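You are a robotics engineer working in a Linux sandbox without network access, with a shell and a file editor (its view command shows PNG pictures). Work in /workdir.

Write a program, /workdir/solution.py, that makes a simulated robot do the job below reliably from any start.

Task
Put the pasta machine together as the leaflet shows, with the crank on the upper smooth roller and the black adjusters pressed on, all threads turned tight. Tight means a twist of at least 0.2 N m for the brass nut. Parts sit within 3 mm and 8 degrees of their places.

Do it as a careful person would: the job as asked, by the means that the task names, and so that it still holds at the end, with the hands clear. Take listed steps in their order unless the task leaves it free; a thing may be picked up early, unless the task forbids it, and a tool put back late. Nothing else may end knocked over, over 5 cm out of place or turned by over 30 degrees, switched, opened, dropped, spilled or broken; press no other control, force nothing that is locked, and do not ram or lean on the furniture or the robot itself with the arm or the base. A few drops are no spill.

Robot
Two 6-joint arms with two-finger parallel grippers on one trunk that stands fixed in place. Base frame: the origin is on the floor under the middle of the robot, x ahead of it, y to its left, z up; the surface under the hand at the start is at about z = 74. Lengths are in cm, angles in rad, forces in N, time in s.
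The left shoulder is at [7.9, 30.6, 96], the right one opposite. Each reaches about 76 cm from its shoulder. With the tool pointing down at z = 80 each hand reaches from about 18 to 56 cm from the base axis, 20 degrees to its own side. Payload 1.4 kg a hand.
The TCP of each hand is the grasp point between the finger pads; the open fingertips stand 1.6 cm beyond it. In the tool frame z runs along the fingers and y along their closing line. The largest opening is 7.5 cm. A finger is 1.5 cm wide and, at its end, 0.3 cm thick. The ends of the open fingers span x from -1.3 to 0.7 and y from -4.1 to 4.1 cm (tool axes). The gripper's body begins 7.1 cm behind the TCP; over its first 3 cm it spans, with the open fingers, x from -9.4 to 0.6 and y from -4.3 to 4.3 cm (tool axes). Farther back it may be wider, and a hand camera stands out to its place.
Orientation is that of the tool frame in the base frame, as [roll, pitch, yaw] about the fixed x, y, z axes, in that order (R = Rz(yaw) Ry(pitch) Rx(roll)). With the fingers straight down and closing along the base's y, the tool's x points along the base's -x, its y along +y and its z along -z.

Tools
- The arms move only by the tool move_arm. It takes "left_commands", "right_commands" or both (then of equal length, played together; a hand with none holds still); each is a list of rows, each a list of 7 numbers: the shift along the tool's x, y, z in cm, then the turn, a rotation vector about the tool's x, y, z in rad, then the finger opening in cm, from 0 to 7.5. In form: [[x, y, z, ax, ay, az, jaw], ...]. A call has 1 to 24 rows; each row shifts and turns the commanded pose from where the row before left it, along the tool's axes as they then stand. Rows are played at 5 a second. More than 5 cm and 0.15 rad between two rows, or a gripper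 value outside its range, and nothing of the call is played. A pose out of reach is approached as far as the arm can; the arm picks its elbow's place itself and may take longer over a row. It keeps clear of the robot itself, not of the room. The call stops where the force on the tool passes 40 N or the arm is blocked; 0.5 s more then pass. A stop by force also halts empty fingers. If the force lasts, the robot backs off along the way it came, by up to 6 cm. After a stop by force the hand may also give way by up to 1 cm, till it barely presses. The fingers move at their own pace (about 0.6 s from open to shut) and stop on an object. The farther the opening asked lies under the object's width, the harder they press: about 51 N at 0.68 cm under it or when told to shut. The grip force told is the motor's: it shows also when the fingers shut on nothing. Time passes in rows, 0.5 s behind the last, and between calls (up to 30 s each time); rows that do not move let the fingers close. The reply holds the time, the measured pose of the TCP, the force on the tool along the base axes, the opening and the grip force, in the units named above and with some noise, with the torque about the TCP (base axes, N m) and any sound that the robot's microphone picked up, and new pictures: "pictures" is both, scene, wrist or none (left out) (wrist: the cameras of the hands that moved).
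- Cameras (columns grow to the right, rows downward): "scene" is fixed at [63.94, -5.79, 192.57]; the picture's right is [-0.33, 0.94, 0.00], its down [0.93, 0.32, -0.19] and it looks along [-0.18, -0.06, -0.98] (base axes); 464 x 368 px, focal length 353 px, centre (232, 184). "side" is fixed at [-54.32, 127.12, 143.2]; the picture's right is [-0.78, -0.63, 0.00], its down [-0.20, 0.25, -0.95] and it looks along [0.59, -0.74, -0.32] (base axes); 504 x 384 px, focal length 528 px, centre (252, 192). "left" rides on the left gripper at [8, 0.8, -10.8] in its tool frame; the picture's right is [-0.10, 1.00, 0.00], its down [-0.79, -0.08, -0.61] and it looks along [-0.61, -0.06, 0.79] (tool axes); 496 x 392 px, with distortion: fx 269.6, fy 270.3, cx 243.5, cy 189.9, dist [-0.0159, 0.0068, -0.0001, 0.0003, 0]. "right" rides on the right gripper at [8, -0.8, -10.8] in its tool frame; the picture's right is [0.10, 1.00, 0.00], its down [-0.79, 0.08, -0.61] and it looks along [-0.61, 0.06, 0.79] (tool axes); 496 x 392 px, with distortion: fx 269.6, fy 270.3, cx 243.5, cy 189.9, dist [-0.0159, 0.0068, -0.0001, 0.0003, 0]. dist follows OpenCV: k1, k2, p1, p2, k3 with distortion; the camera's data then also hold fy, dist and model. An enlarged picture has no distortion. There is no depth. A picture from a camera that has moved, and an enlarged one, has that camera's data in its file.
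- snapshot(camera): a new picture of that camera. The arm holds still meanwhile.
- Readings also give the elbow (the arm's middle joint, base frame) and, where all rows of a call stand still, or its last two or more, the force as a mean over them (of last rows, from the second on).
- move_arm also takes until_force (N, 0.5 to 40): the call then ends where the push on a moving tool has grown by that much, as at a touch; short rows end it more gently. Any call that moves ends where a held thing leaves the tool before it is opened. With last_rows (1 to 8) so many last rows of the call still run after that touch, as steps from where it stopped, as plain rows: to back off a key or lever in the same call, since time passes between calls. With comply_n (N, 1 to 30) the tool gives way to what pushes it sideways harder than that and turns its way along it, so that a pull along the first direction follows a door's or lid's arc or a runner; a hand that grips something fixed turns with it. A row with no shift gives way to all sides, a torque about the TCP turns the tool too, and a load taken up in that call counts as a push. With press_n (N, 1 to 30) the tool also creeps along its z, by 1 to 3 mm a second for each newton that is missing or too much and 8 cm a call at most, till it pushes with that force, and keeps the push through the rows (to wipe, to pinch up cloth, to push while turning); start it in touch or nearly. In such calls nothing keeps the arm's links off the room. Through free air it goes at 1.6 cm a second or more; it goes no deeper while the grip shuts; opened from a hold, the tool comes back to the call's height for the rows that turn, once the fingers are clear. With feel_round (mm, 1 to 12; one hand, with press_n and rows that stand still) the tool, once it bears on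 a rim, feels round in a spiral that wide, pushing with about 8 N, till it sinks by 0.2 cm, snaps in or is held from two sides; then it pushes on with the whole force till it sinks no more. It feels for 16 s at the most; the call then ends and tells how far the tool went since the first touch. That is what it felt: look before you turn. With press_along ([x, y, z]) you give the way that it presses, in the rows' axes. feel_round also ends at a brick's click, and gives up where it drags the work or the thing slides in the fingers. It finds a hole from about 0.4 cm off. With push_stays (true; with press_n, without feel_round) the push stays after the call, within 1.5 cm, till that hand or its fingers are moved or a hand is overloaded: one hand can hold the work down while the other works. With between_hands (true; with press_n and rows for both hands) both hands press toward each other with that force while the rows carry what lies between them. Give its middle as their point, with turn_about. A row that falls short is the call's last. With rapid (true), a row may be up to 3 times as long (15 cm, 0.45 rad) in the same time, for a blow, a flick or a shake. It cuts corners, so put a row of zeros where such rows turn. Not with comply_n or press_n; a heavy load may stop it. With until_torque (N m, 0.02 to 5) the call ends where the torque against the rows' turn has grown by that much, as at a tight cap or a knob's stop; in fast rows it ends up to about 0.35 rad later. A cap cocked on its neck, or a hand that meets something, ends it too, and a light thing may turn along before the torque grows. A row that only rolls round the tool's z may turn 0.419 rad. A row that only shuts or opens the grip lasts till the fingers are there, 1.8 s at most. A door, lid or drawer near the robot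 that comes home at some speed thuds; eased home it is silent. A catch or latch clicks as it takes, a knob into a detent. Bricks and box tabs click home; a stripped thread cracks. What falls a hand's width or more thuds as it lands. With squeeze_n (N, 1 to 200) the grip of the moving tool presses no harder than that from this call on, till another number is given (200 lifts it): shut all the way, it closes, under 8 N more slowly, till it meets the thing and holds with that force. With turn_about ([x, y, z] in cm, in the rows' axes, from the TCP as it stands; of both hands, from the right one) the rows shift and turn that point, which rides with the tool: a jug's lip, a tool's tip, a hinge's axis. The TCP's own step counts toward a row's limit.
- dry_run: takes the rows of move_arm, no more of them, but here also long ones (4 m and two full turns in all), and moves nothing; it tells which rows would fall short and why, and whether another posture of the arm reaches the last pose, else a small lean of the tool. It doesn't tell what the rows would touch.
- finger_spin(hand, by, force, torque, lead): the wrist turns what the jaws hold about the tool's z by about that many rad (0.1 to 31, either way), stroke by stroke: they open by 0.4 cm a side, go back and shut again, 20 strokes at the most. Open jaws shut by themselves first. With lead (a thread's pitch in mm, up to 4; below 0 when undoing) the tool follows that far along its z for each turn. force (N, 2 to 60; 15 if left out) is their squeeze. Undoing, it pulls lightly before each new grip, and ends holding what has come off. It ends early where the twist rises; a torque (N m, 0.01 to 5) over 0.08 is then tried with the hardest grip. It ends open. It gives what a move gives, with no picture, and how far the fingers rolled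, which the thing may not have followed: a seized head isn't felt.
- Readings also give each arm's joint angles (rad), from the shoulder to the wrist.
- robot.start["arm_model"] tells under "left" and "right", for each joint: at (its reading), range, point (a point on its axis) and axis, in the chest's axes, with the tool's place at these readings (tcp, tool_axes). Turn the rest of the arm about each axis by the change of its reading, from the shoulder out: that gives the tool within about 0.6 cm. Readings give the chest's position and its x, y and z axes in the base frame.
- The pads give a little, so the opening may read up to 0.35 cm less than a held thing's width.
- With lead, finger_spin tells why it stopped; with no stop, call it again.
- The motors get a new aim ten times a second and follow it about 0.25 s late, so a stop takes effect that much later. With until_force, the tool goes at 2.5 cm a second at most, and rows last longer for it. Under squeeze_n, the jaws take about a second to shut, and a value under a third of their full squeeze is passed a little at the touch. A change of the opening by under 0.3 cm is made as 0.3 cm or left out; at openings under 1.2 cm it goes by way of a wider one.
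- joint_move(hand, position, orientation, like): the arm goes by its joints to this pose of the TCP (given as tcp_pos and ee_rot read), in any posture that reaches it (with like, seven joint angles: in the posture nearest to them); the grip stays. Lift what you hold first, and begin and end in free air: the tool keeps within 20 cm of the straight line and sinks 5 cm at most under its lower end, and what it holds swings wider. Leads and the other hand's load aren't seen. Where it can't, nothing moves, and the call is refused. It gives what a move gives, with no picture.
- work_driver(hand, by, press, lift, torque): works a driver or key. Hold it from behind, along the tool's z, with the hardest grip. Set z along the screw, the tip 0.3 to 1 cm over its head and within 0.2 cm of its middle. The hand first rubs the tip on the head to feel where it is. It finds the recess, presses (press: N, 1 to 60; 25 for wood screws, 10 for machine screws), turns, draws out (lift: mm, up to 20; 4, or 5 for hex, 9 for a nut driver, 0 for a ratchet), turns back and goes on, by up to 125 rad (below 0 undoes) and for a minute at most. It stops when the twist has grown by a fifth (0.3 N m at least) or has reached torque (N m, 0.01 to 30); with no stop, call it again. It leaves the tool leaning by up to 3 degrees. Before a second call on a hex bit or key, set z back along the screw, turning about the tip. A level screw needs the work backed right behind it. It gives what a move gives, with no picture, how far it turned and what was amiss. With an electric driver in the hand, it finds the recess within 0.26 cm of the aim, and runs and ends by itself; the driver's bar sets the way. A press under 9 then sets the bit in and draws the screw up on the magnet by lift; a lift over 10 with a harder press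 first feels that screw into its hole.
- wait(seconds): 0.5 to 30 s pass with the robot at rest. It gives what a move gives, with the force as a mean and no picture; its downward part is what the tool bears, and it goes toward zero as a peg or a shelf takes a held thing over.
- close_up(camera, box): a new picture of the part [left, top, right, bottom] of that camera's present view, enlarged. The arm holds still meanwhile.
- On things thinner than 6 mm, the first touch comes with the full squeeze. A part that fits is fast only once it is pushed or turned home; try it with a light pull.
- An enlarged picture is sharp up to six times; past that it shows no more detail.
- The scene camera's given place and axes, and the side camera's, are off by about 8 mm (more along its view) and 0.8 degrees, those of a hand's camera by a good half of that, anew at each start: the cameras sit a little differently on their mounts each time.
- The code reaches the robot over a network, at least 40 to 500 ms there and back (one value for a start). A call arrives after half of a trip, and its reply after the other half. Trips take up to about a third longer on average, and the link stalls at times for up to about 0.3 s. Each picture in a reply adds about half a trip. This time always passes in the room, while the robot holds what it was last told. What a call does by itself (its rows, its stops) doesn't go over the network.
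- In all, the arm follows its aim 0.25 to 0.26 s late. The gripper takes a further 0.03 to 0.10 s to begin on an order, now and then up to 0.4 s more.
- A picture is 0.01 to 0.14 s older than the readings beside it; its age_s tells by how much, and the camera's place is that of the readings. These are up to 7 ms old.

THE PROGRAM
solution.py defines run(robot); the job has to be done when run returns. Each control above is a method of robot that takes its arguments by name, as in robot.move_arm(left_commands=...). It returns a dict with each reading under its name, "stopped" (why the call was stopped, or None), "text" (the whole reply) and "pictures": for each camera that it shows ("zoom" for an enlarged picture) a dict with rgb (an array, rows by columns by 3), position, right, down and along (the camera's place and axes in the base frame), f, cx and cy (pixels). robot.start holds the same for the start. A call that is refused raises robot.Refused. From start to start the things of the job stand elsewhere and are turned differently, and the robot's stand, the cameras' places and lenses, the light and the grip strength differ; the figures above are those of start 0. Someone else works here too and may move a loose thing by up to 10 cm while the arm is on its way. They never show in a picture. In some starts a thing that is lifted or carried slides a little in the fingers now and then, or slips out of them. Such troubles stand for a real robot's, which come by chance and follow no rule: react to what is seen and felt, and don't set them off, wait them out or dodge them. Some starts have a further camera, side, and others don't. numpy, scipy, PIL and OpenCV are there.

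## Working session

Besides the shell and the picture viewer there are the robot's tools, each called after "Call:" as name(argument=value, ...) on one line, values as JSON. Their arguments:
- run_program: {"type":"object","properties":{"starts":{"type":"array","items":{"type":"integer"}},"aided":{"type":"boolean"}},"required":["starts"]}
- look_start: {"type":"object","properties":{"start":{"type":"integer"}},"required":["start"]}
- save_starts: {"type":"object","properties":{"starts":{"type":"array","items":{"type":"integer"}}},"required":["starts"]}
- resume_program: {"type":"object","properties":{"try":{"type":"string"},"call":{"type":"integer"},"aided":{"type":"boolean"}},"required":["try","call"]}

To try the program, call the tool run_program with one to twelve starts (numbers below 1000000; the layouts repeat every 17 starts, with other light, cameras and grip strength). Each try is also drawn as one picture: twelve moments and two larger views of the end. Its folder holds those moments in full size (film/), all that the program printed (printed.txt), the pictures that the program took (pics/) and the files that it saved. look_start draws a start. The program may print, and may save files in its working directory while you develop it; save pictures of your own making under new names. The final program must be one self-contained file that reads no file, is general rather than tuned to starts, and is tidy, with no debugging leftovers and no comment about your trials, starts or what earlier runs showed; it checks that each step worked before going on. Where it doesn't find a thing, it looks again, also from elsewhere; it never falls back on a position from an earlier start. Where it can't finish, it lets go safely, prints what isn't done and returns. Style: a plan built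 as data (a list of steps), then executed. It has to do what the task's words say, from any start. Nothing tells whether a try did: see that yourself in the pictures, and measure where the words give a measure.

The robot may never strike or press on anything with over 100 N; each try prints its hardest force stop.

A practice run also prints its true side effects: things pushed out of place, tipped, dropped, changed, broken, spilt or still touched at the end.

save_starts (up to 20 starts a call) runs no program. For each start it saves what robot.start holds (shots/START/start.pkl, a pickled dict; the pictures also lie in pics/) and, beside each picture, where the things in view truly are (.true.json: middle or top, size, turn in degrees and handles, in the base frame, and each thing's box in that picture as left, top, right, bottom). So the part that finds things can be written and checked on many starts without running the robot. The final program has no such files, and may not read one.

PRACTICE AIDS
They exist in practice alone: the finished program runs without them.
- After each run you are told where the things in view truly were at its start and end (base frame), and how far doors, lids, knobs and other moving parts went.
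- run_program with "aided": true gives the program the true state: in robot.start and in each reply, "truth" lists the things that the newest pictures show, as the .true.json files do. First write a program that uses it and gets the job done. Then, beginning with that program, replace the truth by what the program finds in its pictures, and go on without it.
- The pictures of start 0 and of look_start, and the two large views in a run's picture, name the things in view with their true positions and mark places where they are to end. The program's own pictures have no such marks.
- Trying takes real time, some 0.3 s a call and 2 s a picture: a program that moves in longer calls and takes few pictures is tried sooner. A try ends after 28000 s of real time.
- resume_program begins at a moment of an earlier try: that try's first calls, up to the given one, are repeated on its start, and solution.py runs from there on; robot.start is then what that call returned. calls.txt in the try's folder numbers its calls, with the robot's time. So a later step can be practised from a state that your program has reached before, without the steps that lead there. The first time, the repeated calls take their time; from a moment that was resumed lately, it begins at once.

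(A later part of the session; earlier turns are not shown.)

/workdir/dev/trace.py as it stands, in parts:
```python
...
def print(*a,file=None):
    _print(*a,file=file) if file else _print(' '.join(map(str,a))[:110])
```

Call:
run_program(starts=[172,173,174,175,176,182])

```text
start 172: the program ran to its end; ended at 1947 s after 948 calls; force stops 0; side effects: none; picture: runs/082_start172/film.png
truly, at the start (base frame, cm): machine base middle [45.5, 2.8, 80.6], turned -90.0 degrees; smooth roller middle [35.2, 31.5, 76.6], turned -90.0 degrees; ribbed roller middle [41.7, 31.5, 76.6], turned -90.0 degrees; smooth roller middle [48.2, 31.5, 76.6], turned -90.0 degrees; ribbed roller middle [28.7, 31.5, 76.6], turned -90.0 degrees; slide block middle [33.7, 13.7, 75.0], turned -24.0 degrees; slide block middle [27.6, 16.7, 75.0], turned 135.0 degrees; side frame middle [58.3, -24.1, 79.9], turned -115.0 degrees; top bar middle [29.6, -15.5, 75.1], turned -116.0 degrees; slide block middle [32.9, 7.6, 75.0], turned 166.0 degrees; slide block middle [41.1, -12.7, 75.0], turned -22.0 degrees; side frame middle [55.3, -30.5, 79.9], turned -115.0 degrees; top bar middle [38.1, -38.4, 75.1], turned -19.0 degrees; gear guard middle [58.0, 26.8, 79.4], turned -10.0 degrees; crank handle middle [29.5, -2.8, 75.0], turned -91.0 degrees; brass nut middle [58.1, 4.0, 74.9], turned 162.0 degrees
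truly, at the end (base frame, cm): machine base middle [44.1, 2.7, 80.6], turned -94.0 degrees; smooth roller middle [47.5, 0.2, 79.5], turned -94.0 degrees; ribbed roller middle [40.5, 0.7, 82.1], turned -94.0 degrees; smooth roller middle [47.5, 0.2, 82.1], turned -94.0 degrees; ribbed roller middle [40.5, 0.6, 79.5], turned -95.0 degrees; slide block middle [41.2, 9.4, 83.6], turned 86.0 degrees; slide block middle [39.9, -7.2, 83.6], turned 86.0 degrees; side frame middle [43.4, -7.4, 80.3], turned -94.0 degrees; top bar middle [44.6, 9.1, 85.8], turned -94.0 degrees; slide block middle [46.9, -7.6, 83.6], turned 86.0 degrees; slide block middle [48.1, 9.0, 83.6], turned -94.0 degrees; side frame middle [44.6, 9.2, 80.3], turned -94.0 degrees; top bar middle [43.4, -7.4, 85.8], turned -94.0 degrees; gear guard middle [44.8, 12.1, 80.6], turned -94.0 degrees; crank handle middle [46.3, -12.2, 79.2], turned -94.0 degrees; brass nut middle [43.4, -7.4, 86.9], turned -117.0 degrees
fit the gear guard: the gear guard does not go in
the pasta machine is put together

start 173: the program ran to its end; ended at 1950 s after 1104 calls; force stops 0; side effects: none; picture: runs/082_start173/film.png
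truly, at the start (base frame, cm): machine base middle [57.3, 5.9, 80.6], turned -92.0 degrees; smooth roller middle [44.0, 38.6, 76.6], turned -85.0 degrees; ribbed roller middle [50.5, 39.1, 76.6], turned -85.0 degrees; smooth roller middle [63.4, 46.7, 75.5], turned 43.0 degrees; ribbed roller middle [37.5, 38.0, 76.6], turned -85.0 degrees; slide block middle [40.6, 24.5, 75.0], turned -6.0 degrees; slide block middle [45.8, 10.5, 75.0], turned -22.0 degrees; side frame middle [60.2, -20.1, 79.9], turned -93.0 degrees; top bar middle [43.3, -20.8, 76.3], turned -88.0 degrees; slide block middle [44.4, -9.0, 75.0], turned 2.0 degrees; slide block middle [44.4, 19.4, 75.0], turned -94.0 degrees; side frame middle [59.9, -27.0, 79.9], turned -93.0 degrees; top bar middle [41.9, -26.8, 76.3], turned -103.0 degrees; gear guard middle [66.6, 26.5, 79.4], turned 119.0 degrees; crank handle middle [40.8, 1.5, 75.0], turned -90.0 degrees; brass nut middle [56.2, -12.5, 74.9], turned -134.0 degrees
truly, at the end (base frame, cm): machine base middle [44.3, 2.1, 80.6], turned -93.0 degrees; smooth roller middle [47.7, -0.3, 79.5], turned -93.0 degrees; ribbed roller middle [40.8, 0.0, 82.1], turned -93.0 degrees; smooth roller middle [47.7, -0.3, 82.1], turned -93.0 degrees; ribbed roller middle [40.7, 0.1, 79.5], turned -93.0 degrees; slide block middle [47.3, -8.1, 83.6], turned 86.0 degrees; slide block middle [41.3, 8.9, 83.6], turned 87.0 degrees; side frame middle [44.7, 8.6, 80.3], turned -94.0 degrees; top bar middle [44.7, 8.7, 85.8], turned -94.0 degrees; slide block middle [48.2, 8.4, 83.6], turned -94.0 degrees; slide block middle [40.3, -7.7, 83.6], turned -94.0 degrees; side frame middle [43.8, -8.0, 80.3], turned -94.0 degrees; top bar middle [43.8, -8.0,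 85.8], turned -94.0 degrees; gear guard middle [44.9, 11.6, 80.6], turned -93.0 degrees; crank handle middle [47.1, -12.8, 79.2], turned -94.0 degrees; brass nut middle [44.7, 8.6, 86.9], turned -121.0 degrees
bring the base within reach: the crank slipped out of the fingers
fit the adjuster at the crank end: the adjuster slipped out of the fingers
the pasta machine is put together

start 174: the program ran to its end; ended at 1883 s after 1409 calls; force stops 0; side effects: pm frame0 on the floor; picture: runs/082_start174/film.png
truly, at the start (base frame, cm): machine base middle [45.9, 8.5, 80.6], turned -90.0 degrees; smooth roller middle [38.0, 37.9, 76.6], turned -94.0 degrees; ribbed roller middle [63.4, 20.7, 75.3], turned -91.0 degrees; smooth roller middle [54.6, 40.0, 75.5], turned -113.0 degrees; ribbed roller middle [31.6, 38.3, 76.6], turned -94.0 degrees; slide block middle [45.7, 25.0, 75.0], turned -81.0 degrees; slide block middle [34.6, 16.6, 75.0], turned 17.0 degrees; side frame middle [61.1, -19.9, 79.9], turned -94.0 degrees; top bar middle [38.3, -37.2, 75.1], turned 103.0 degrees; slide block middle [25.4, 17.3, 75.0], turned 92.0 degrees; slide block middle [56.9, 19.3, 75.0], turned 120.0 degrees; side frame middle [60.6, -26.9, 79.9], turned -94.0 degrees; top bar middle [24.4, -30.5, 75.1], turned 2.0 degrees; gear guard middle [60.5, -3.7, 79.4], turned -130.0 degrees; crank handle middle [31.4, 6.2, 75.0], turned -107.0 degrees; brass nut middle [46.0, -14.6, 74.9], turned -11.0 degrees
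truly, at the end (base frame, cm): machine base middle [37.7, 7.8, 80.6], turned -91.0 degrees; smooth roller middle [38.0, 37.9, 76.6], turned -94.0 degrees; ribbed roller middle [63.4, 20.7, 75.3], turned -91.0 degrees; smooth roller middle [54.6, 40.0, 75.5], turned -113.0 degrees; ribbed roller middle [31.6, 38.3, 76.6], turned -94.0 degrees; slide block middle [45.7, 25.0, 75.0], turned -81.0 degrees; slide block middle [56.5, 28.4, 75.0], turned 89.0 degrees; side frame middle [29.4, 37.3, 0.7], turned 75.0 degrees; top bar middle [38.3, -37.2, 75.1], turned 103.0 degrees; slide block middle [25.4, 17.3, 75.0], turned 92.0 degrees; slide block middle [56.9, 19.3, 75.0], turned 120.0 degrees; side frame middle [37.5, -2.3, 80.3], turned -91.0 degrees; top bar middle [24.4, -30.5, 75.1], turned 2.0 degrees; gear guard middle [50.1, -38.9, 79.4], turned 150.0 degrees; crank handle middle [45.5, -25.7, 75.0], turned 179.0 degrees; brass nut middle [46.0, -14.6, 74.9], turned -11.0 degrees
the side frame at the crank end has left the fingers
fit the side frame at the crank end: the side frame at the crank end is not in its place
fit the side frame at the guard end: no side frame is in sight
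fit the side frame at the guard end: no side frame is in sight
fit the side frame at the guard end: no side frame is in sight
fit the side frame at the guard end: no side frame is in sight
fit the side frame at the guard end: no side frame is in sight
fit the side frame at the guard end: no side frame is in sight
fit the side frame at the guard end: no side frame is in sight
fit the side frame at the guard end: no side frame is in sight
not done: fit the side frame at the guard end; fit the lower smooth roller; fit the lower ribbed roller; fit the upper smooth roller; fit the upper ribbed roller; fit the rear slide block at the guard end; fit the rear slide block at the crank end; fit the front slide block at the guard end; fit the front slide block at the crank end; fit the top bar at the guard end; fit the top bar at the crank end; fit the brass nut at the guard end; tighten the brass nut at the guard end; fit the brass nut at the crank end; tighten the brass nut at the crank end; fit the gear guard; fit the adjuster at the guard end; press home the adjuster at the guard end; fit the adjuster at the crank end; press home the adjuster at the crank end; fit the crank; settle the crank; draw the hands back

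start 175: the program ran to its end; ended at 2069 s after 1040 calls; force stops 0; side effects: none; picture: runs/082_start175/film.png
truly, at the start (base frame, cm): machine base middle [51.3, -1.9, 80.6], turned -90.0 degrees; smooth roller middle [39.1, 23.7, 76.6], turned -94.0 degrees; ribbed roller middle [45.6, 23.3, 76.6], turned -94.0 degrees; smooth roller middle [56.6, 30.7, 75.3], turned 98.0 degrees; ribbed roller middle [32.6, 24.1, 76.6], turned -94.0 degrees; slide block middle [33.7, -17.5, 75.0], turned -127.0 degrees; slide block middle [53.1, -18.8, 75.0], turned 60.0 degrees; side frame middle [57.5, -27.8, 79.9], turned -80.0 degrees; top bar middle [40.4, -24.4, 76.3], turned 61.0 degrees; slide block middle [59.8, 14.3, 75.0], turned -68.0 degrees; slide block middle [65.5, 7.9, 75.0], turned -143.0 degrees; side frame middle [58.7, -34.7, 79.9], turned -80.0 degrees; top bar middle [37.9, -30.8, 76.3], turned -124.0 degrees; gear guard middle [63.5, -3.4, 79.4], turned 166.0 degrees; crank handle middle [37.2, -9.9, 75.0], turned -83.0 degrees; brass nut middle [39.5, 5.9, 74.9], turned -13.0 degrees
truly, at the end (base frame, cm): machine base middle [38.9, -1.5, 80.6], turned -88.0 degrees; smooth roller middle [42.5, -3.5, 82.1], turned -87.0 degrees; ribbed roller middle [35.6, -4.0, 82.1], turned -88.0 degrees; smooth roller middle [42.6, -3.6, 79.5], turned -88.0 degrees; ribbed roller middle [35.5, -3.9, 79.5], turned -88.0 degrees; slide block middle [35.2, 4.9, 83.6], turned 92.0 degrees; slide block middle [42.2, 5.3, 83.6], turned 93.0 degrees; side frame middle [39.4, -11.5, 80.3], turned -87.0 degrees; top bar middle [39.3, -11.5, 85.8], turned -88.0 degrees; slide block middle [42.9, -11.3, 83.6], turned -87.0 degrees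; slide block middle [35.9, -11.7, 83.6], turned -87.0 degrees; side frame middle [38.7, 5.1, 80.3], turned -88.0 degrees; top bar middle [38.7, 5.1, 85.8], turned -87.0 degrees; gear guard middle [38.5, 8.0, 80.6], turned -87.0 degrees; crank handle middle [43.1, -16.0, 79.2], turned -87.0 degrees; brass nut middle [39.4, -11.5, 86.9], turned 76.0 degrees
fit the crank: the crank slipped out of the fingers
the pasta machine is put together

start 176: the program ran to its end; ended at 1794 s after 962 calls; force stops 0; side effects: none; picture: runs/082_start176/film.png
truly, at the start (base frame, cm): machine base middle [51.9, 10.6, 80.6], turned -89.0 degrees; smooth roller middle [37.7, 39.0, 76.6], turned -92.0 degrees; ribbed roller middle [44.2, 38.8, 76.6], turned -92.0 degrees; smooth roller middle [50.7, 38.6, 76.6], turned -92.0 degrees; ribbed roller middle [31.2, 39.2, 76.6], turned -92.0 degrees; slide block middle [34.8, 16.2, 75.0], turned 72.0 degrees; slide block middle [39.8, 12.7, 75.0], turned 12.0 degrees; side frame middle [60.0, -15.5, 79.9], turned -71.0 degrees; top bar middle [59.8, -11.2, 75.1], turned -67.0 degrees; slide block middle [62.8, 35.2, 75.0], turned -25.0 degrees; slide block middle [33.9, 8.6, 75.0], turned 105.0 degrees; side frame middle [62.3, -22.1, 79.9], turned -71.0 degrees; top bar middle [52.5, -36.4, 75.1], turned -175.0 degrees; gear guard middle [65.9, 6.8, 79.4], turned 29.0 degrees; crank handle middle [37.2, -6.6, 75.0], turned -87.0 degrees; brass nut middle [47.5, -24.4, 74.9], turned 162.0 degrees
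truly, at the end (base frame, cm): machine base middle [44.4, 2.7, 80.6], turned -91.0 degrees; smooth roller middle [47.9, 0.5, 79.5], turned -91.0 degrees; ribbed roller middle [40.8, 0.4, 79.5], turned -91.0 degrees; smooth roller middle [47.9, 0.5, 82.1], turned -90.0 degrees; ribbed roller middle [40.9, 0.3, 82.1], turned -91.0 degrees; slide block middle [47.8, -7.4, 83.6], turned 90.0 degrees; slide block middle [47.9, 9.2, 83.6], turned 90.0 degrees; side frame middle [44.5, 9.2, 80.3], turned -91.0 degrees; top bar middle [44.3, -7.4, 85.8], turned -90.0 degrees; slide block middle [41.0, 9.3, 83.6], turned -90.0 degrees; slide block middle [40.9, -7.4, 83.6], turned -91.0 degrees; side frame middle [44.3, -7.4, 80.3], turned -91.0 degrees; top bar middle [44.4, 9.2, 85.8], turned -91.0 degrees; gear guard middle [44.5, 12.2, 80.6], turned -90.0 degrees; crank handle middle [47.8, -12.0, 79.2], turned -91.0 degrees; brass nut middle [44.5, 9.2, 86.9], turned 138.0 degrees
the pasta machine is put together

start 182: the program ran to its end; ended at 1887 s after 976 calls; force stops 0; side effects: none; picture: runs/082_start182/film.png
truly, at the start (base frame, cm): machine base middle [62.1, 6.4, 80.6], turned 72.0 degrees; smooth roller middle [46.5, 42.7, 76.6], turned -85.0 degrees; ribbed roller middle [53.0, 43.3, 76.6], turned -85.0 degrees; smooth roller middle [59.4, 43.8, 76.6], turned -85.0 degrees; ribbed roller middle [40.0, 42.2, 76.6], turned -85.0 degrees; slide block middle [34.4, 40.8, 75.0], turned 123.0 degrees; slide block middle [39.6, -0.9, 75.0], turned 174.0 degrees; side frame middle [58.4, -14.6, 79.9], turned -81.0 degrees; top bar middle [62.5, -16.9, 75.9], turned 98.0 degrees; slide block middle [34.6, 45.7, 75.0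], turned 154.0 degrees; slide block middle [55.6, 23.7, 75.0], turned -176.0 degrees; side frame middle [59.5, -21.5, 79.9], turned -81.0 degrees; top bar middle [40.0, -15.9, 76.3], turned -61.0 degrees; gear guard middle [73.7, 34.7, 79.4], turned -73.0 degrees; crank handle middle [40.5, 8.1, 75.0], turned -122.0 degrees; brass nut middle [47.2, 21.7, 74.9], turned 149.0 degrees
truly, at the end (base frame, cm): machine base middle [37.8, 6.2, 80.6], turned 87.0 degrees; smooth roller middle [34.4, 8.6, 82.1], turned 86.0 degrees; ribbed roller middle [41.4, 8.3, 82.1], turned 86.0 degrees; smooth roller middle [34.5, 8.9, 79.5], turned 86.0 degrees; ribbed roller middle [41.5, 8.2, 79.5], turned 86.0 degrees; slide block middle [41.9, 16.0, 83.6], turned 86.0 degrees; slide block middle [40.9, -0.5, 83.6], turned 87.0 degrees; side frame middle [37.4, -0.3, 80.3], turned -93.0 degrees; top bar middle [38.4, 16.3, 85.8], turned 87.0 degrees; slide block middle [34.9, 16.4, 83.6], turned 86.0 degrees; slide block middle [33.9, -0.2, 83.6], turned -93.0 degrees; side frame middle [38.4, 16.3, 80.3], turned -94.0 degrees; top bar middle [37.4, -0.3, 85.8], turned 87.0 degrees; gear guard middle [37.3, -3.3, 80.6], turned 86.0 degrees; crank handle middle [35.3, 21.1, 79.2], turned 86.0 degrees; brass nut middle [37.4, -0.3, 86.9], turned -17.0 degrees
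the pasta machine is put together
```

```bash
cd /workdir; cat dev/ends.py; python3 dev/ends.py 081 /tmp/e81.png; python3 dev/ends.py 082 /tmp/e82.png; awk '$2<900' runs/082_start174/calls.txt | awk '{printf "%s:%s:%s ", $1,int($2),substr($4,1,2)}' | fold -w 220 | head -24
```

```text
import sys, glob, numpy as np
from PIL import Image
runs=sorted(glob.glob(f'/workdir/runs/{sys.argv[1]}_start*'))
out=Image.new('RGB',(3*540,2*540))
for k,r in enumerate(runs):
    im=Image.open(sorted(glob.glob(r+'/film/*.png'))[-1]).convert('RGB'); a=np.array(im).astype(int)
    y,x=np.nonzero((a[...,0]>150)&(a[...,1]>130)&(a[...,2]<0.6*a[...,1]))
    x,y=int(np.median(x)),int(np.median(y))
    out.paste(im.crop((x-85,y-85,x+85,y+85)).resize((540,540),Image.LANCZOS),((k%3)*540,(k//3)*540))
out.save(sys.argv[2])
1:0:jo 2:4:mo 3:5:jo 4:9:mo 5:9:sn 6:9:cl 7:9:cl 8:9:cl 9:9:cl 10:10:cl 11:10:cl 12:10:cl 13:10:cl 14:10:cl 15:11:cl 16:11:cl 17:11:cl 18:11:cl 19:19:mo 20:21:mo 21:21:sn 22:21:cl 23:21:cl 24:21:cl 25:22:cl 26:22:cl 27:2
2:cl 28:22:cl 29:22:cl 30:23:cl 31:23:cl 32:23:cl 33:23:cl 34:23:cl 35:33:mo 36:37:mo 37:37:cl 38:43:mo 39:43:cl 40:47:mo 41:47:cl 42:53:mo 43:54:mo 44:54:cl 45:57:mo 46:58:cl 47:62:mo 48:63:cl 49:66:mo 50:71:mo 51:71:cl
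 52:77:mo 53:77:cl 54:81:mo 55:81:cl 56:87:mo 57:88:mo 58:88:cl 59:91:mo 60:91:cl 61:97:mo 62:97:cl 63:102:mo 64:102:cl 65:104:mo 66:106:mo 67:108:mo 68:109:mo 69:111:mo 70:112:cl 71:119:mo 72:120:jo 73:120:cl 74:122:mo 
75:124:mo 76:125:mo 77:126:mo 78:128:mo 79:135:mo 80:135:cl 81:138:mo 82:139:mo 83:140:mo 84:142:mo 85:143:mo 86:145:mo 87:146:cl 88:151:mo 89:151:cl 90:153:mo 91:155:mo 92:156:mo 93:157:mo 94:160:mo 95:165:jo 96:168:mo 
97:172:mo 98:172:cl 99:174:mo 100:176:mo 101:178:mo 102:179:mo 103:181:mo 104:181:cl 105:186:mo 106:187:jo 107:187:cl 108:189:mo 109:191:mo 110:192:mo 111:193:mo 112:195:mo 113:200:mo 114:200:cl 115:202:mo 116:206:mo 117
:206:cl 118:209:mo 119:210:mo 120:212:mo 121:216:mo 122:217:mo 123:218:mo 124:219:mo 125:220:mo 126:222:mo 127:223:mo 128:225:mo 129:227:mo 130:232:mo 131:236:mo 132:236:sn 133:236:cl 134:237:cl 135:237:cl 136:237:cl 137
:237:cl 138:237:cl 139:238:cl 140:238:cl 141:238:cl 142:238:cl 143:238:cl 144:239:cl 145:239:cl 146:248:mo 147:251:mo 148:251:cl 149:257:mo 150:259:mo 151:259:cl 152:262:mo 153:263:jo 154:267:mo 155:268:cl 156:271:mo 157
:271:cl 158:283:mo 159:283:cl 160:285:mo 161:286:mo 162:287:mo 163:289:mo 164:291:mo 165:292:mo 166:294:mo 167:294:cl 168:295:jo 169:300:mo 170:302:wa 171:303:mo 172:304:mo 173:306:mo 174:306:cl 175:307:jo 176:311:mo 177
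:311:cl 178:312:cl 179:316:mo 180:316:cl 181:316:cl 182:320:mo 183:320:cl 184:320:cl 185:322:wa 186:323:jo 187:327:mo 188:331:mo 189:331:sn 190:332:cl 191:332:cl 192:332:cl 193:332:cl 194:332:cl 195:333:cl 196:333:cl 197
:333:cl 198:333:cl 199:333:cl 200:334:cl 201:334:cl 202:334:cl 203:341:mo 204:342:mo 205:342:sn 206:343:cl 207:343:cl 208:343:cl 209:343:cl 210:343:cl 211:344:cl 212:344:cl 213:344:cl 214:344:cl 215:344:cl 216:345:cl 217
:345:cl 218:345:cl 219:352:mo 220:354:mo 221:354:sn 222:354:cl 223:354:cl 224:355:cl 225:355:cl 226:355:cl 227:355:cl 228:355:cl 229:356:cl 230:356:cl 231:356:cl 232:356:cl 233:356:cl 234:356:cl 235:365:mo 236:369:mo 237
:369:cl 238:369:cl 239:375:mo 240:379:mo 241:379:cl 242:382:mo 243:382:cl 244:385:mo 245:386:cl 246:390:mo 247:393:mo 248:394:cl 249:397:mo 250:397:cl 251:401:mo 252:401:cl 253:403:mo 254:405:mo 255:407:mo 256:408:mo 257
:410:mo 258:411:cl 259:415:mo 260:416:jo 261:416:cl 262:418:mo 263:420:mo 264:422:mo 265:424:mo 266:426:mo 267:428:mo 268:431:mo 269:433:mo 270:435:mo 271:436:mo 272:437:mo 273:439:mo 274:440:cl 275:443:mo 276:443:cl 277
:443:cl 278:448:mo 279:453:mo 280:453:sn 281:454:cl 282:454:cl 283:454:cl 284:454:cl 285:454:cl 286:455:cl 287:455:cl 288:455:cl 289:455:cl 290:455:cl 291:456:cl 292:456:cl 293:456:cl 294:463:mo 295:464:mo 296:464:sn 297
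:465:cl 298:465:cl 299:465:cl 300:465:cl 301:465:cl 302:466:cl 303:466:cl 304:466:cl 305:466:cl 306:466:cl 307:466:cl 308:467:cl 309:467:cl 310:474:mo 311:476:mo 312:476:sn 313:476:cl 314:476:cl 315:476:cl 316:476:cl 317
:477:cl 318:477:cl 319:477:cl 320:477:cl 321:477:cl 322:478:cl 323:478:cl 324:478:cl 325:478:cl 326:487:mo 327:488:jo 328:492:mo 329:492:cl 330:495:mo 331:496:cl 332:499:mo 333:499:cl 334:502:mo 335:506:mo 336:506:cl 337
:509:mo 338:509:cl 339:513:mo 340:513:cl 341:517:mo 342:517:cl 343:521:mo 344:521:cl 345:524:mo 346:524:cl 347:527:mo 348:532:mo 349:532:cl 350:535:mo 351:536:jo 352:536:cl 353:539:mo 354:539:cl 355:543:mo 356:543:cl 357
:547:mo 358:547:cl 359:552:mo 360:552:cl 361:555:mo 362:555:cl 363:558:mo 364:558:cl 365:560:wa 366:565:mo 367:567:mo 368:571:mo 369:571:sn 370:571:cl 371:572:cl 372:572:cl 373:572:cl 374:572:cl 375:572:cl 376:573:cl 377
:573:cl 378:573:cl 379:573:cl 380:573:cl 381:574:cl 382:574:cl 383:581:mo 384:582:mo 385:582:sn 386:583:cl 387:583:cl 388:583:cl 389:583:cl 390:583:cl 391:584:cl 392:584:cl 393:584:cl 394:584:cl 395:584:cl 396:585:cl 397
:585:cl 398:585:cl 399:592:mo 400:594:mo 401:594:sn 402:594:cl 403:594:cl 404:595:cl 405:595:cl 406:595:cl 407:595:cl 408:595:cl 409:596:cl 410:596:cl 411:596:cl 412:596:cl 413:596:cl 414:597:cl 415:608:mo 416:612:mo 417
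:612:cl 418:612:cl 419:615:mo 420:619:mo 421:620:sn 422:620:cl 423:620:cl 424:620:cl 425:620:cl 426:621:cl 427:621:cl 428:621:cl 429:621:cl 430:621:cl 431:621:cl 432:622:cl 433:622:cl 434:622:cl 435:630:mo 436:632:mo 437
:632:sn 438:632:cl 439:632:cl 440:633:cl 441:633:cl 442:633:cl 443:633:cl 444:633:cl 445:634:cl 446:634:cl 447:634:cl 448:634:cl 449:634:cl 450:635:cl 451:643:mo 452:645:mo 453:645:sn 454:645:cl 455:646:cl 456:646:cl 457
:646:cl 458:646:cl 459:646:cl 460:647:cl 461:647:cl 462:647:cl 463:647:cl 464:647:cl 465:648:cl 466:648:cl 467:658:mo 468:663:mo 469:663:cl 470:667:mo 471:667:cl 472:670:mo 473:671:jo 474:671:cl 475:675:mo 476:678:mo 477
:678:cl 478:682:mo 479:683:jo 480:683:cl 481:688:mo 482:688:cl 483:691:mo 484:692:cl 485:697:mo 486:698:mo 487:698:cl 488:702:mo 489:702:cl 490:706:mo 491:709:mo 492:709:cl 493:712:mo 494:712:cl 495:715:mo 496:716:cl 497
```

View /workdir/runs/082_start174/film.png

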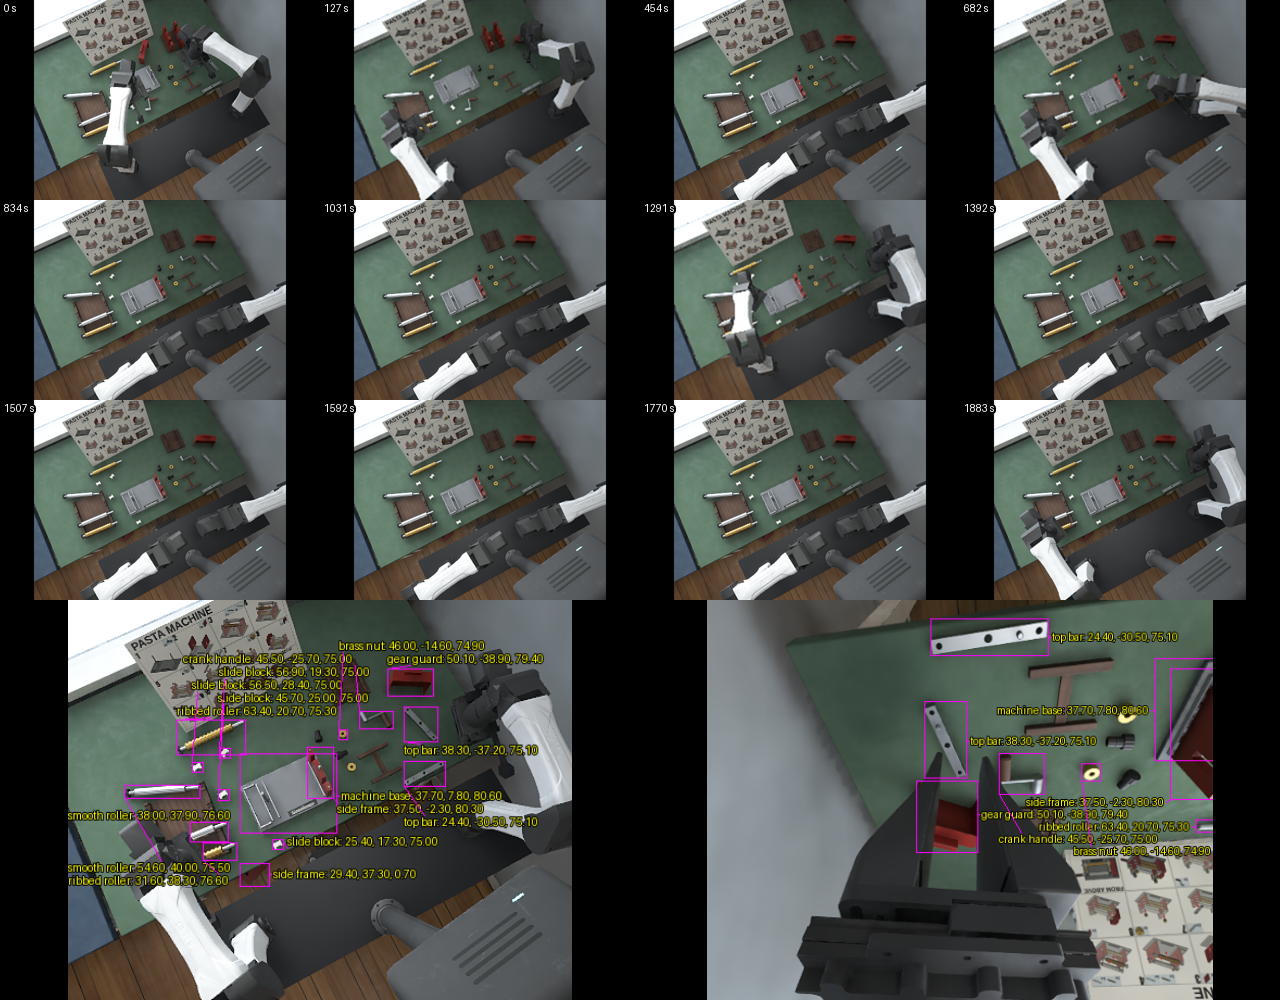

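View /tmp/e81.png

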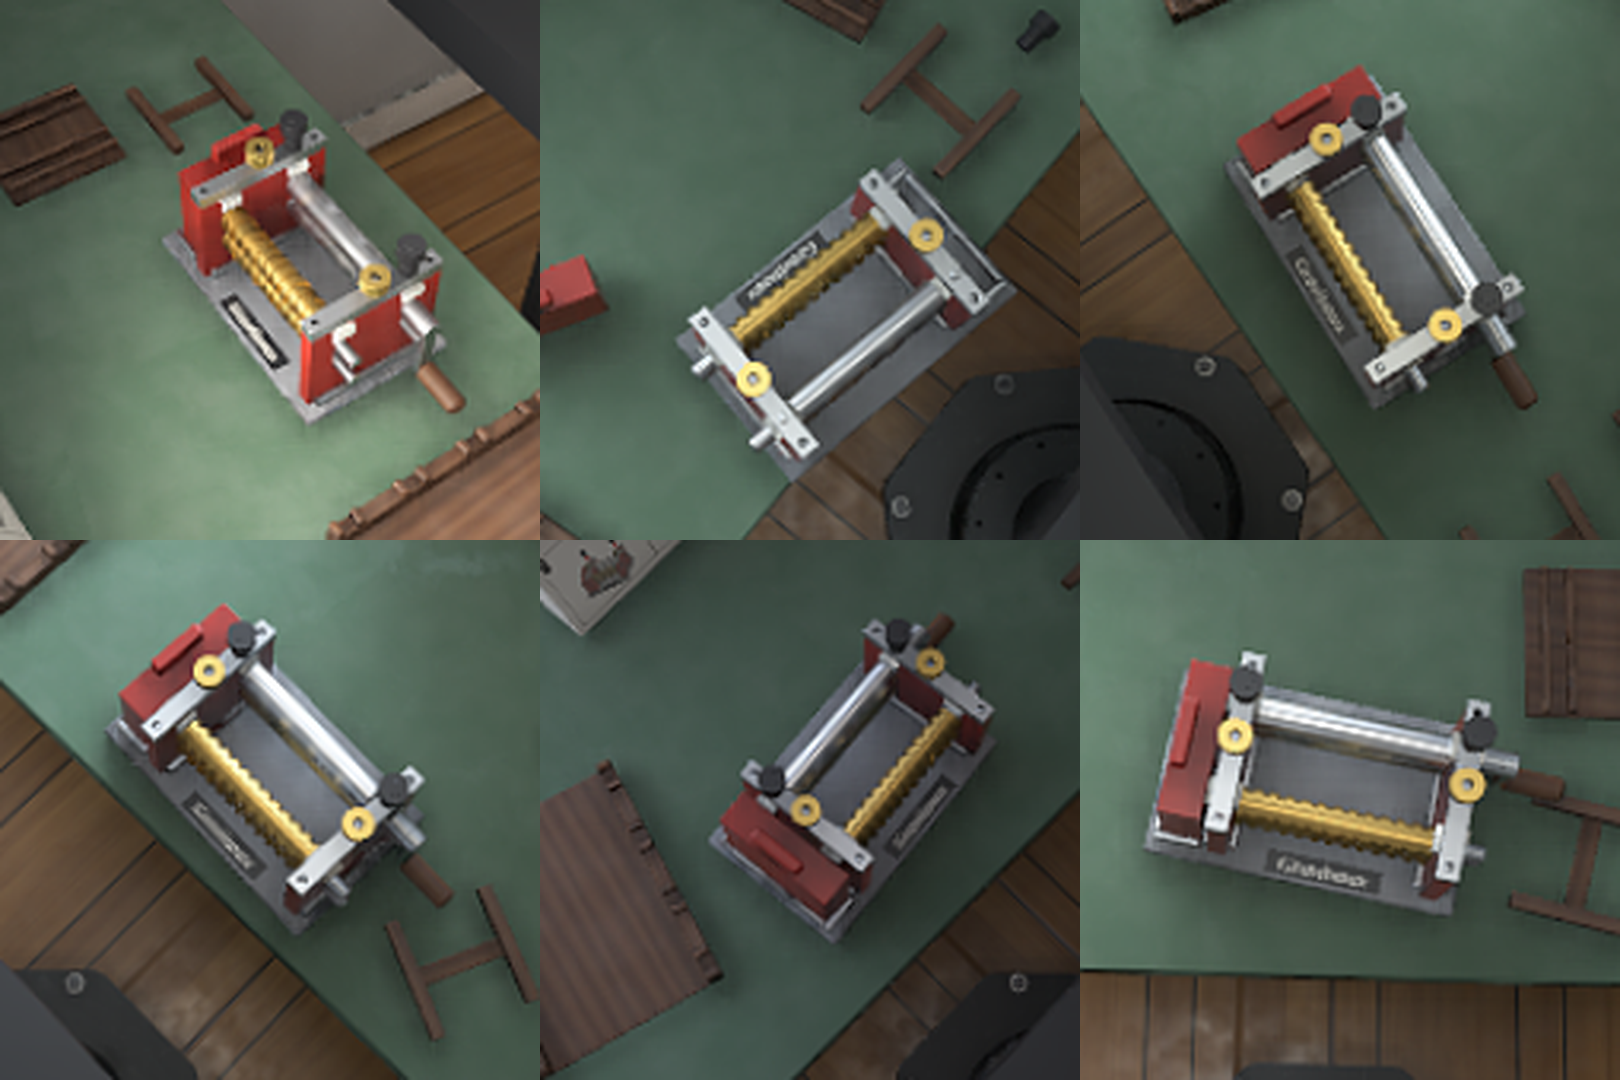

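View /tmp/e82.png

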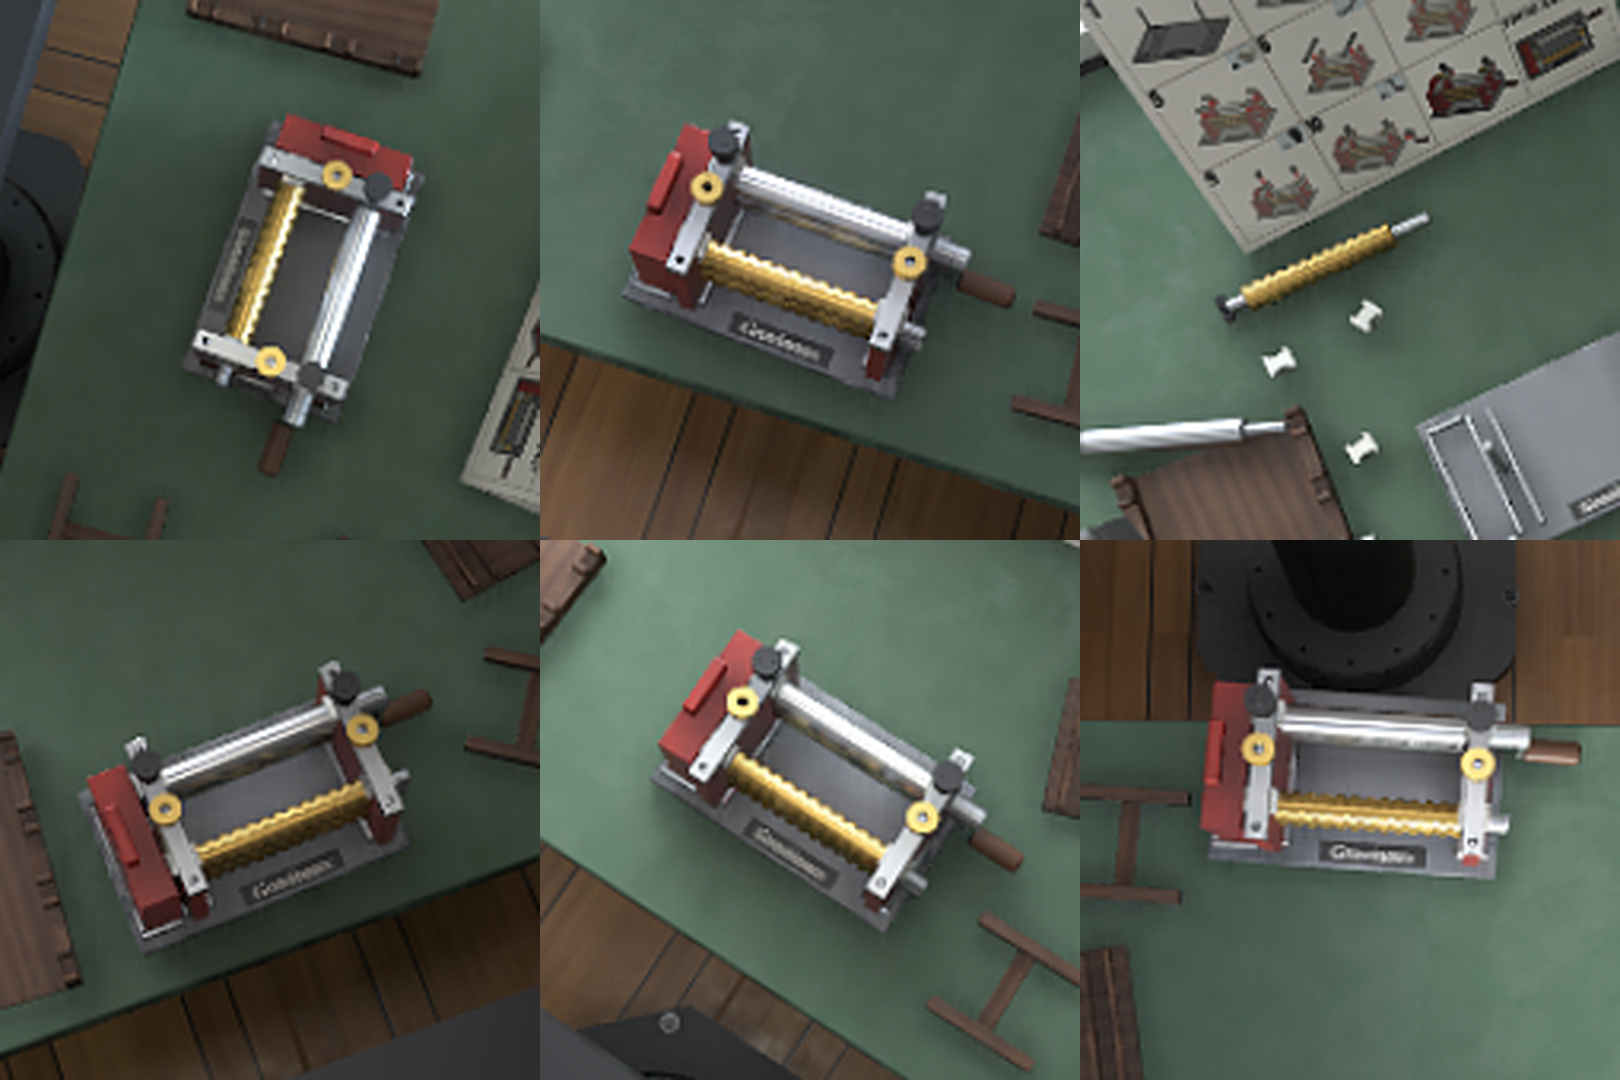

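```bash
cd /workdir; cat > /tmp/mm.py <<'E'
import json,cv2,numpy as np,os,glob,sys
r='runs/082_start174/'
fs=sorted([f for f in glob.glob(r+'pics/*.png') if not os.path.basename(f).startswith('000')],key=lambda f:int(os.path.basename(f).split('_')[0]))
calls=[int(l.split()[0]) for l in open(r+'calls.txt') if l.split()[3] in('close_up','snapshot')]
print(len(fs),len(calls))
m=dict(zip(calls,fs)); ims=[]
for k in [159,167,174,177,178,180,181,183,189]:
    im=cv2.resize(cv2.imread(m[k]),(496,392)); j=json.load(open(m[k][:-3]+'json'))
    cv2.putText(im,str(k),(3,18),0,.7,(0,255,255),2); ims.append(im)
    print(k,np.round(j['position'],1),np.round(j['along'],2),round(j['f']))
cv2.imwrite('/tmp/m3.png',np.vstack([np.hstack(ims[i:i+3]) for i in range(0,9,3)]))
E
python3 /tmp/mm.py; sed -n 159,178p runs/082_start174/calls.txt; sed -n 106,166p src/m_seat.py; sed -n '/^def go_along/,/^def /p' src/k_motion.py
```

```text
937 937
159 [ 46.2 -19.2  91.2] [ 0.95 -0.02 -0.32] 420
167 [ 49.  -19.5  90.4] [ 0.96 -0.01 -0.29] 382
174 [ 22.5  -2.2 105.4] [ 0.96  0.06 -0.27] 887
177 [ 36.4  -7.8 102.3] [ 0.25  0.06 -0.97] 385
178 [ 36.4  -7.8 102.3] [ 0.25  0.06 -0.97] 450
180 [23.7 -8.5 97.7] [ 0.76  0.32 -0.57] 446
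181 [23.7 -8.5 97.7] [ 0.76  0.32 -0.57] 400
183 [ 32.2  -2.  104.2] [ 0.44 -0.12 -0.89] 406
189 [ 14.2  10.7 188.2] [ 0.15 -0.08 -0.98] 363
159 283.2 s close_up
160 285.4 s move_arm
161 286.4 s move_arm
162 287.5 s move_arm
163 289.3 s move_arm
164 291.2 s move_arm
165 292.2 s move_arm
166 294.6 s move_arm
167 294.8 s close_up
168 295.9 s joint_move
169 300.4 s move_arm
170 302.0 s wait
171 303.1 s move_arm
172 304.3 s move_arm
173 306.3 s move_arm
174 306.5 s close_up
175 307.7 s joint_move
176 311.6 s move_arm
177 311.7 s close_up
178 312.1 s close_up
        return rotvec(inv(self.world.machine) @ self.arm.tool @ self.arm.grasp @ inv(self.T))

    def picture(self):
        """A picture of the part and its seat, already used to place the machine."""
        world, arm = self.world, self.arm
        around = apply(world.machine, self.T[:3, 3] + np.array([(x, y, z) for x in (-4, 4) for y in (-6, 6) for z in (-3, 2)]))
        view = world.close_up(arm, np.vstack([apply(arm.tool @ arm.grasp, arm.held.shape.corners), around]), 1.0)
        if not world.sight_machine(arm, view):
            seen = world.shows_machine(arm, arm.tool[None])[0] and look_at_machine(world, arm) or look_at_machine(world, None)
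            if self.seat.watched and not seen:
                raise Trouble("the machine is not where it was")
            view.T = arm.camera
        return view

    def fit_part(self, view, offset, along, sideways):
        """Fits the part near this offset from its seat, with given doubts along its way in and across it."""
        world, arm = self.world, self.arm
        T = arm.tool @ arm.grasp
        T = pose(apply(world.machine, self.T[:3, 3] + offset), T[:3, :3])
        cov = spread(np.where(self.seat.out, along, sideways), 1.5, world.machine)
        return world.sight_held(arm, view, [T], cov, T[:3, 3])

    def look_in_touch(self, gate):
        """A part that rests on a gate is at a known height; seen from above, that tells its distance from the camera."""
        view = self.picture()
        if self.seat.kind is FRAME:
            look_at_held(self.world, self.arm, freedom=0.4, view=view, enough=0.78)
        ray = self.sight
        slope = ray @ self.seat.out
        body = self.fit_part(view, self.place, 0.15, 0.15)
        if abs(slope) > 0.3:
            resting = self.fit_part(view, self.place + ray * (gate - self.height) / slope, 0.05 + 0.01 * self.seat.kind.shape.radius, 0.2)
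            body = resting if resting.support > body.support - 0.05 else body
        if body.support > 0.45:
            self.arm.hold = inv(view.T) @ body.T
        trace("  in touch", self.place, self.tilt / DEG)

    def move(self, heights, aside, twist=0.0, step=0.6, **options):
        path, start = [], self.arm.tool
        for height in np.atleast_1d(heights):
            path += self.arm.line(self.tool(height, aside, twist), step, start)
            start = self.tool(height, aside, twist)
        done = self.arm.follow(path, **{"free": False, **options})
        check_hold(self.world, self.arm)
        trace("  move", np.array(heights), aside, "%.1f" % (twist / DEG), "->", self.place, self.tilt / DEG, self.arm.reply[self.arm.hand + "_wrist_force"])
        return done

    def approach(self):
        travel(self.world, self.arm, self.tool(self.seat.gates[0] + HOVER, self.seat.shy), rest=2)
        check_hold(self.world, self.arm)
        look_at_held(self.world, self.arm, freedom=0.5, view=self.picture())
        tools = np.array([self.tool(self.seat.rest), self.tool(self.seat.gates[0])])
        room = clearance(self.world, self.arm, tools, self.arm.width, self.world.obstacles())
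        trace("approach room", room, self.arm.kin.margin(tools), self.place, self.tilt / DEG)
        if room.min() < -0.25 or self.arm.kin.margin(tools).min() < -0.01:
            raise Trouble(f"{self.seat.name} has shifted too far in the fingers")
        if np.linalg.norm(self.aside - self.seat.shy) > 0.6 or np.linalg.norm(self.tilt) > 5 * DEG:
            self.move(self.seat.gates[0] + HOVER, self.seat.shy, free=True, rest=2)
            look_at_held(self.world, self.arm, freedom=0.5, view=self.picture())
        self.hold, self.arm.heard = self.arm.hold, ""

def go_along(world, arm, corners, rest=1):
    if corners is None:
        raise NoWay(f"the {arm.hand} arm finds no free way")
    arrived = arm.follow(joint_path(arm, corners), rest=rest)
    check_hold(world, arm)
    if not arrived:
        raise Trouble(f"the {arm.hand} arm was stopped on its way")
    steady(world, arm)


def steady(world, arm):
```

View /tmp/m3.png

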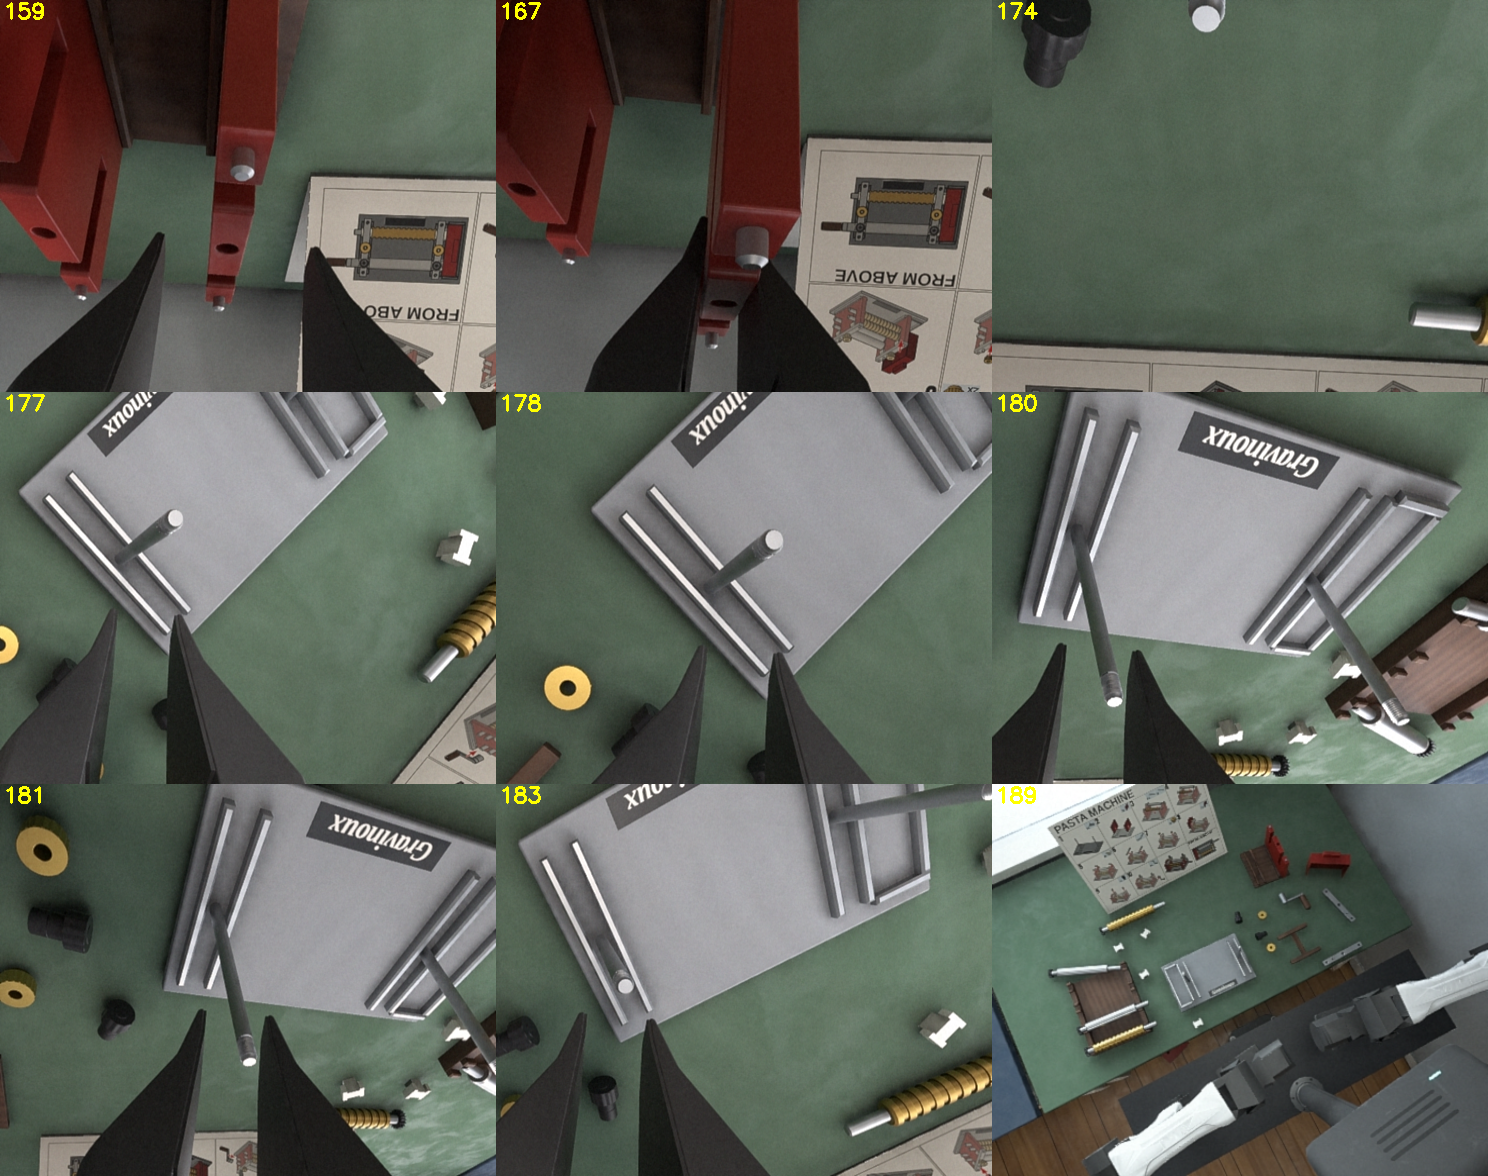

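```bash
cd /workdir; cmp solution.py keep/final_082.py && cmp solution.py runs/082_start182/solution.py && echo "same as tested"; grep -nE "\bopen\(|pickle|imread|imwrite|np\.load|truth|trace\(|snap\(|TODO|start [0-9]+" solution.py; grep -nE "^(import|from) " solution.py; tail -n 45 solution.py
```

```text
same as tested
67:    cos = (np.trace(A[:3, :3].T @ B[:3, :3]) - 1) / 2
2:import copy
3:import itertools
4:import math
6:import cv2
7:import numpy as np
8:from scipy import ndimage
9:from scipy.optimize import linprog
10:from scipy.spatial.transform import Rotation
    print("not done: " + "; ".join(step.goal for step in left))


def recover(world, step, setbacks):
    """Gets ready for another try: at first with a held part still in hand, later from fresh looks at table and machine."""
    get_clear(world)
    holders = [arm for arm in world.arms.values() if arm.held]
    if not holders or setbacks > 1 or step.action is not install:
        for arm in holders:
            put_away(world, arm)
        look_over_table(world)
    if setbacks > 1:
        for hand in HANDS:
            world.calibration.unsettle(hand)
        learn_arms(world, 2)


MOST_SETBACKS = 8


def run(robot):
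    carry_out(World(robot), make_plan())


def carry_out(world, plan):
    """Takes the first open step until none is left. A step is open again once its part has come out of its seat."""
    setbacks, upset = dict.fromkeys(plan, 0), False
    while left := [step for step in plan if step.goal not in world.achieved or step.seat not in (None, *world.filled)]:
        step = left[0]
        world.achieved -= {later.goal for later in left}
        if setbacks[step] == MOST_SETBACKS:
            return give_up(world, left)
        try:
            if upset:
                recover(world, step, setbacks[step])
                upset = False
                continue
            if step.needed or setbacks[step] < 3:
                step.take(world)
            world.achieved.add(step.goal)
        except Exception as trouble:
            print(f"{step.goal}: {trouble}")
            setbacks[step] += 1
            upset = True
    print("the pasta machine is put together")
```

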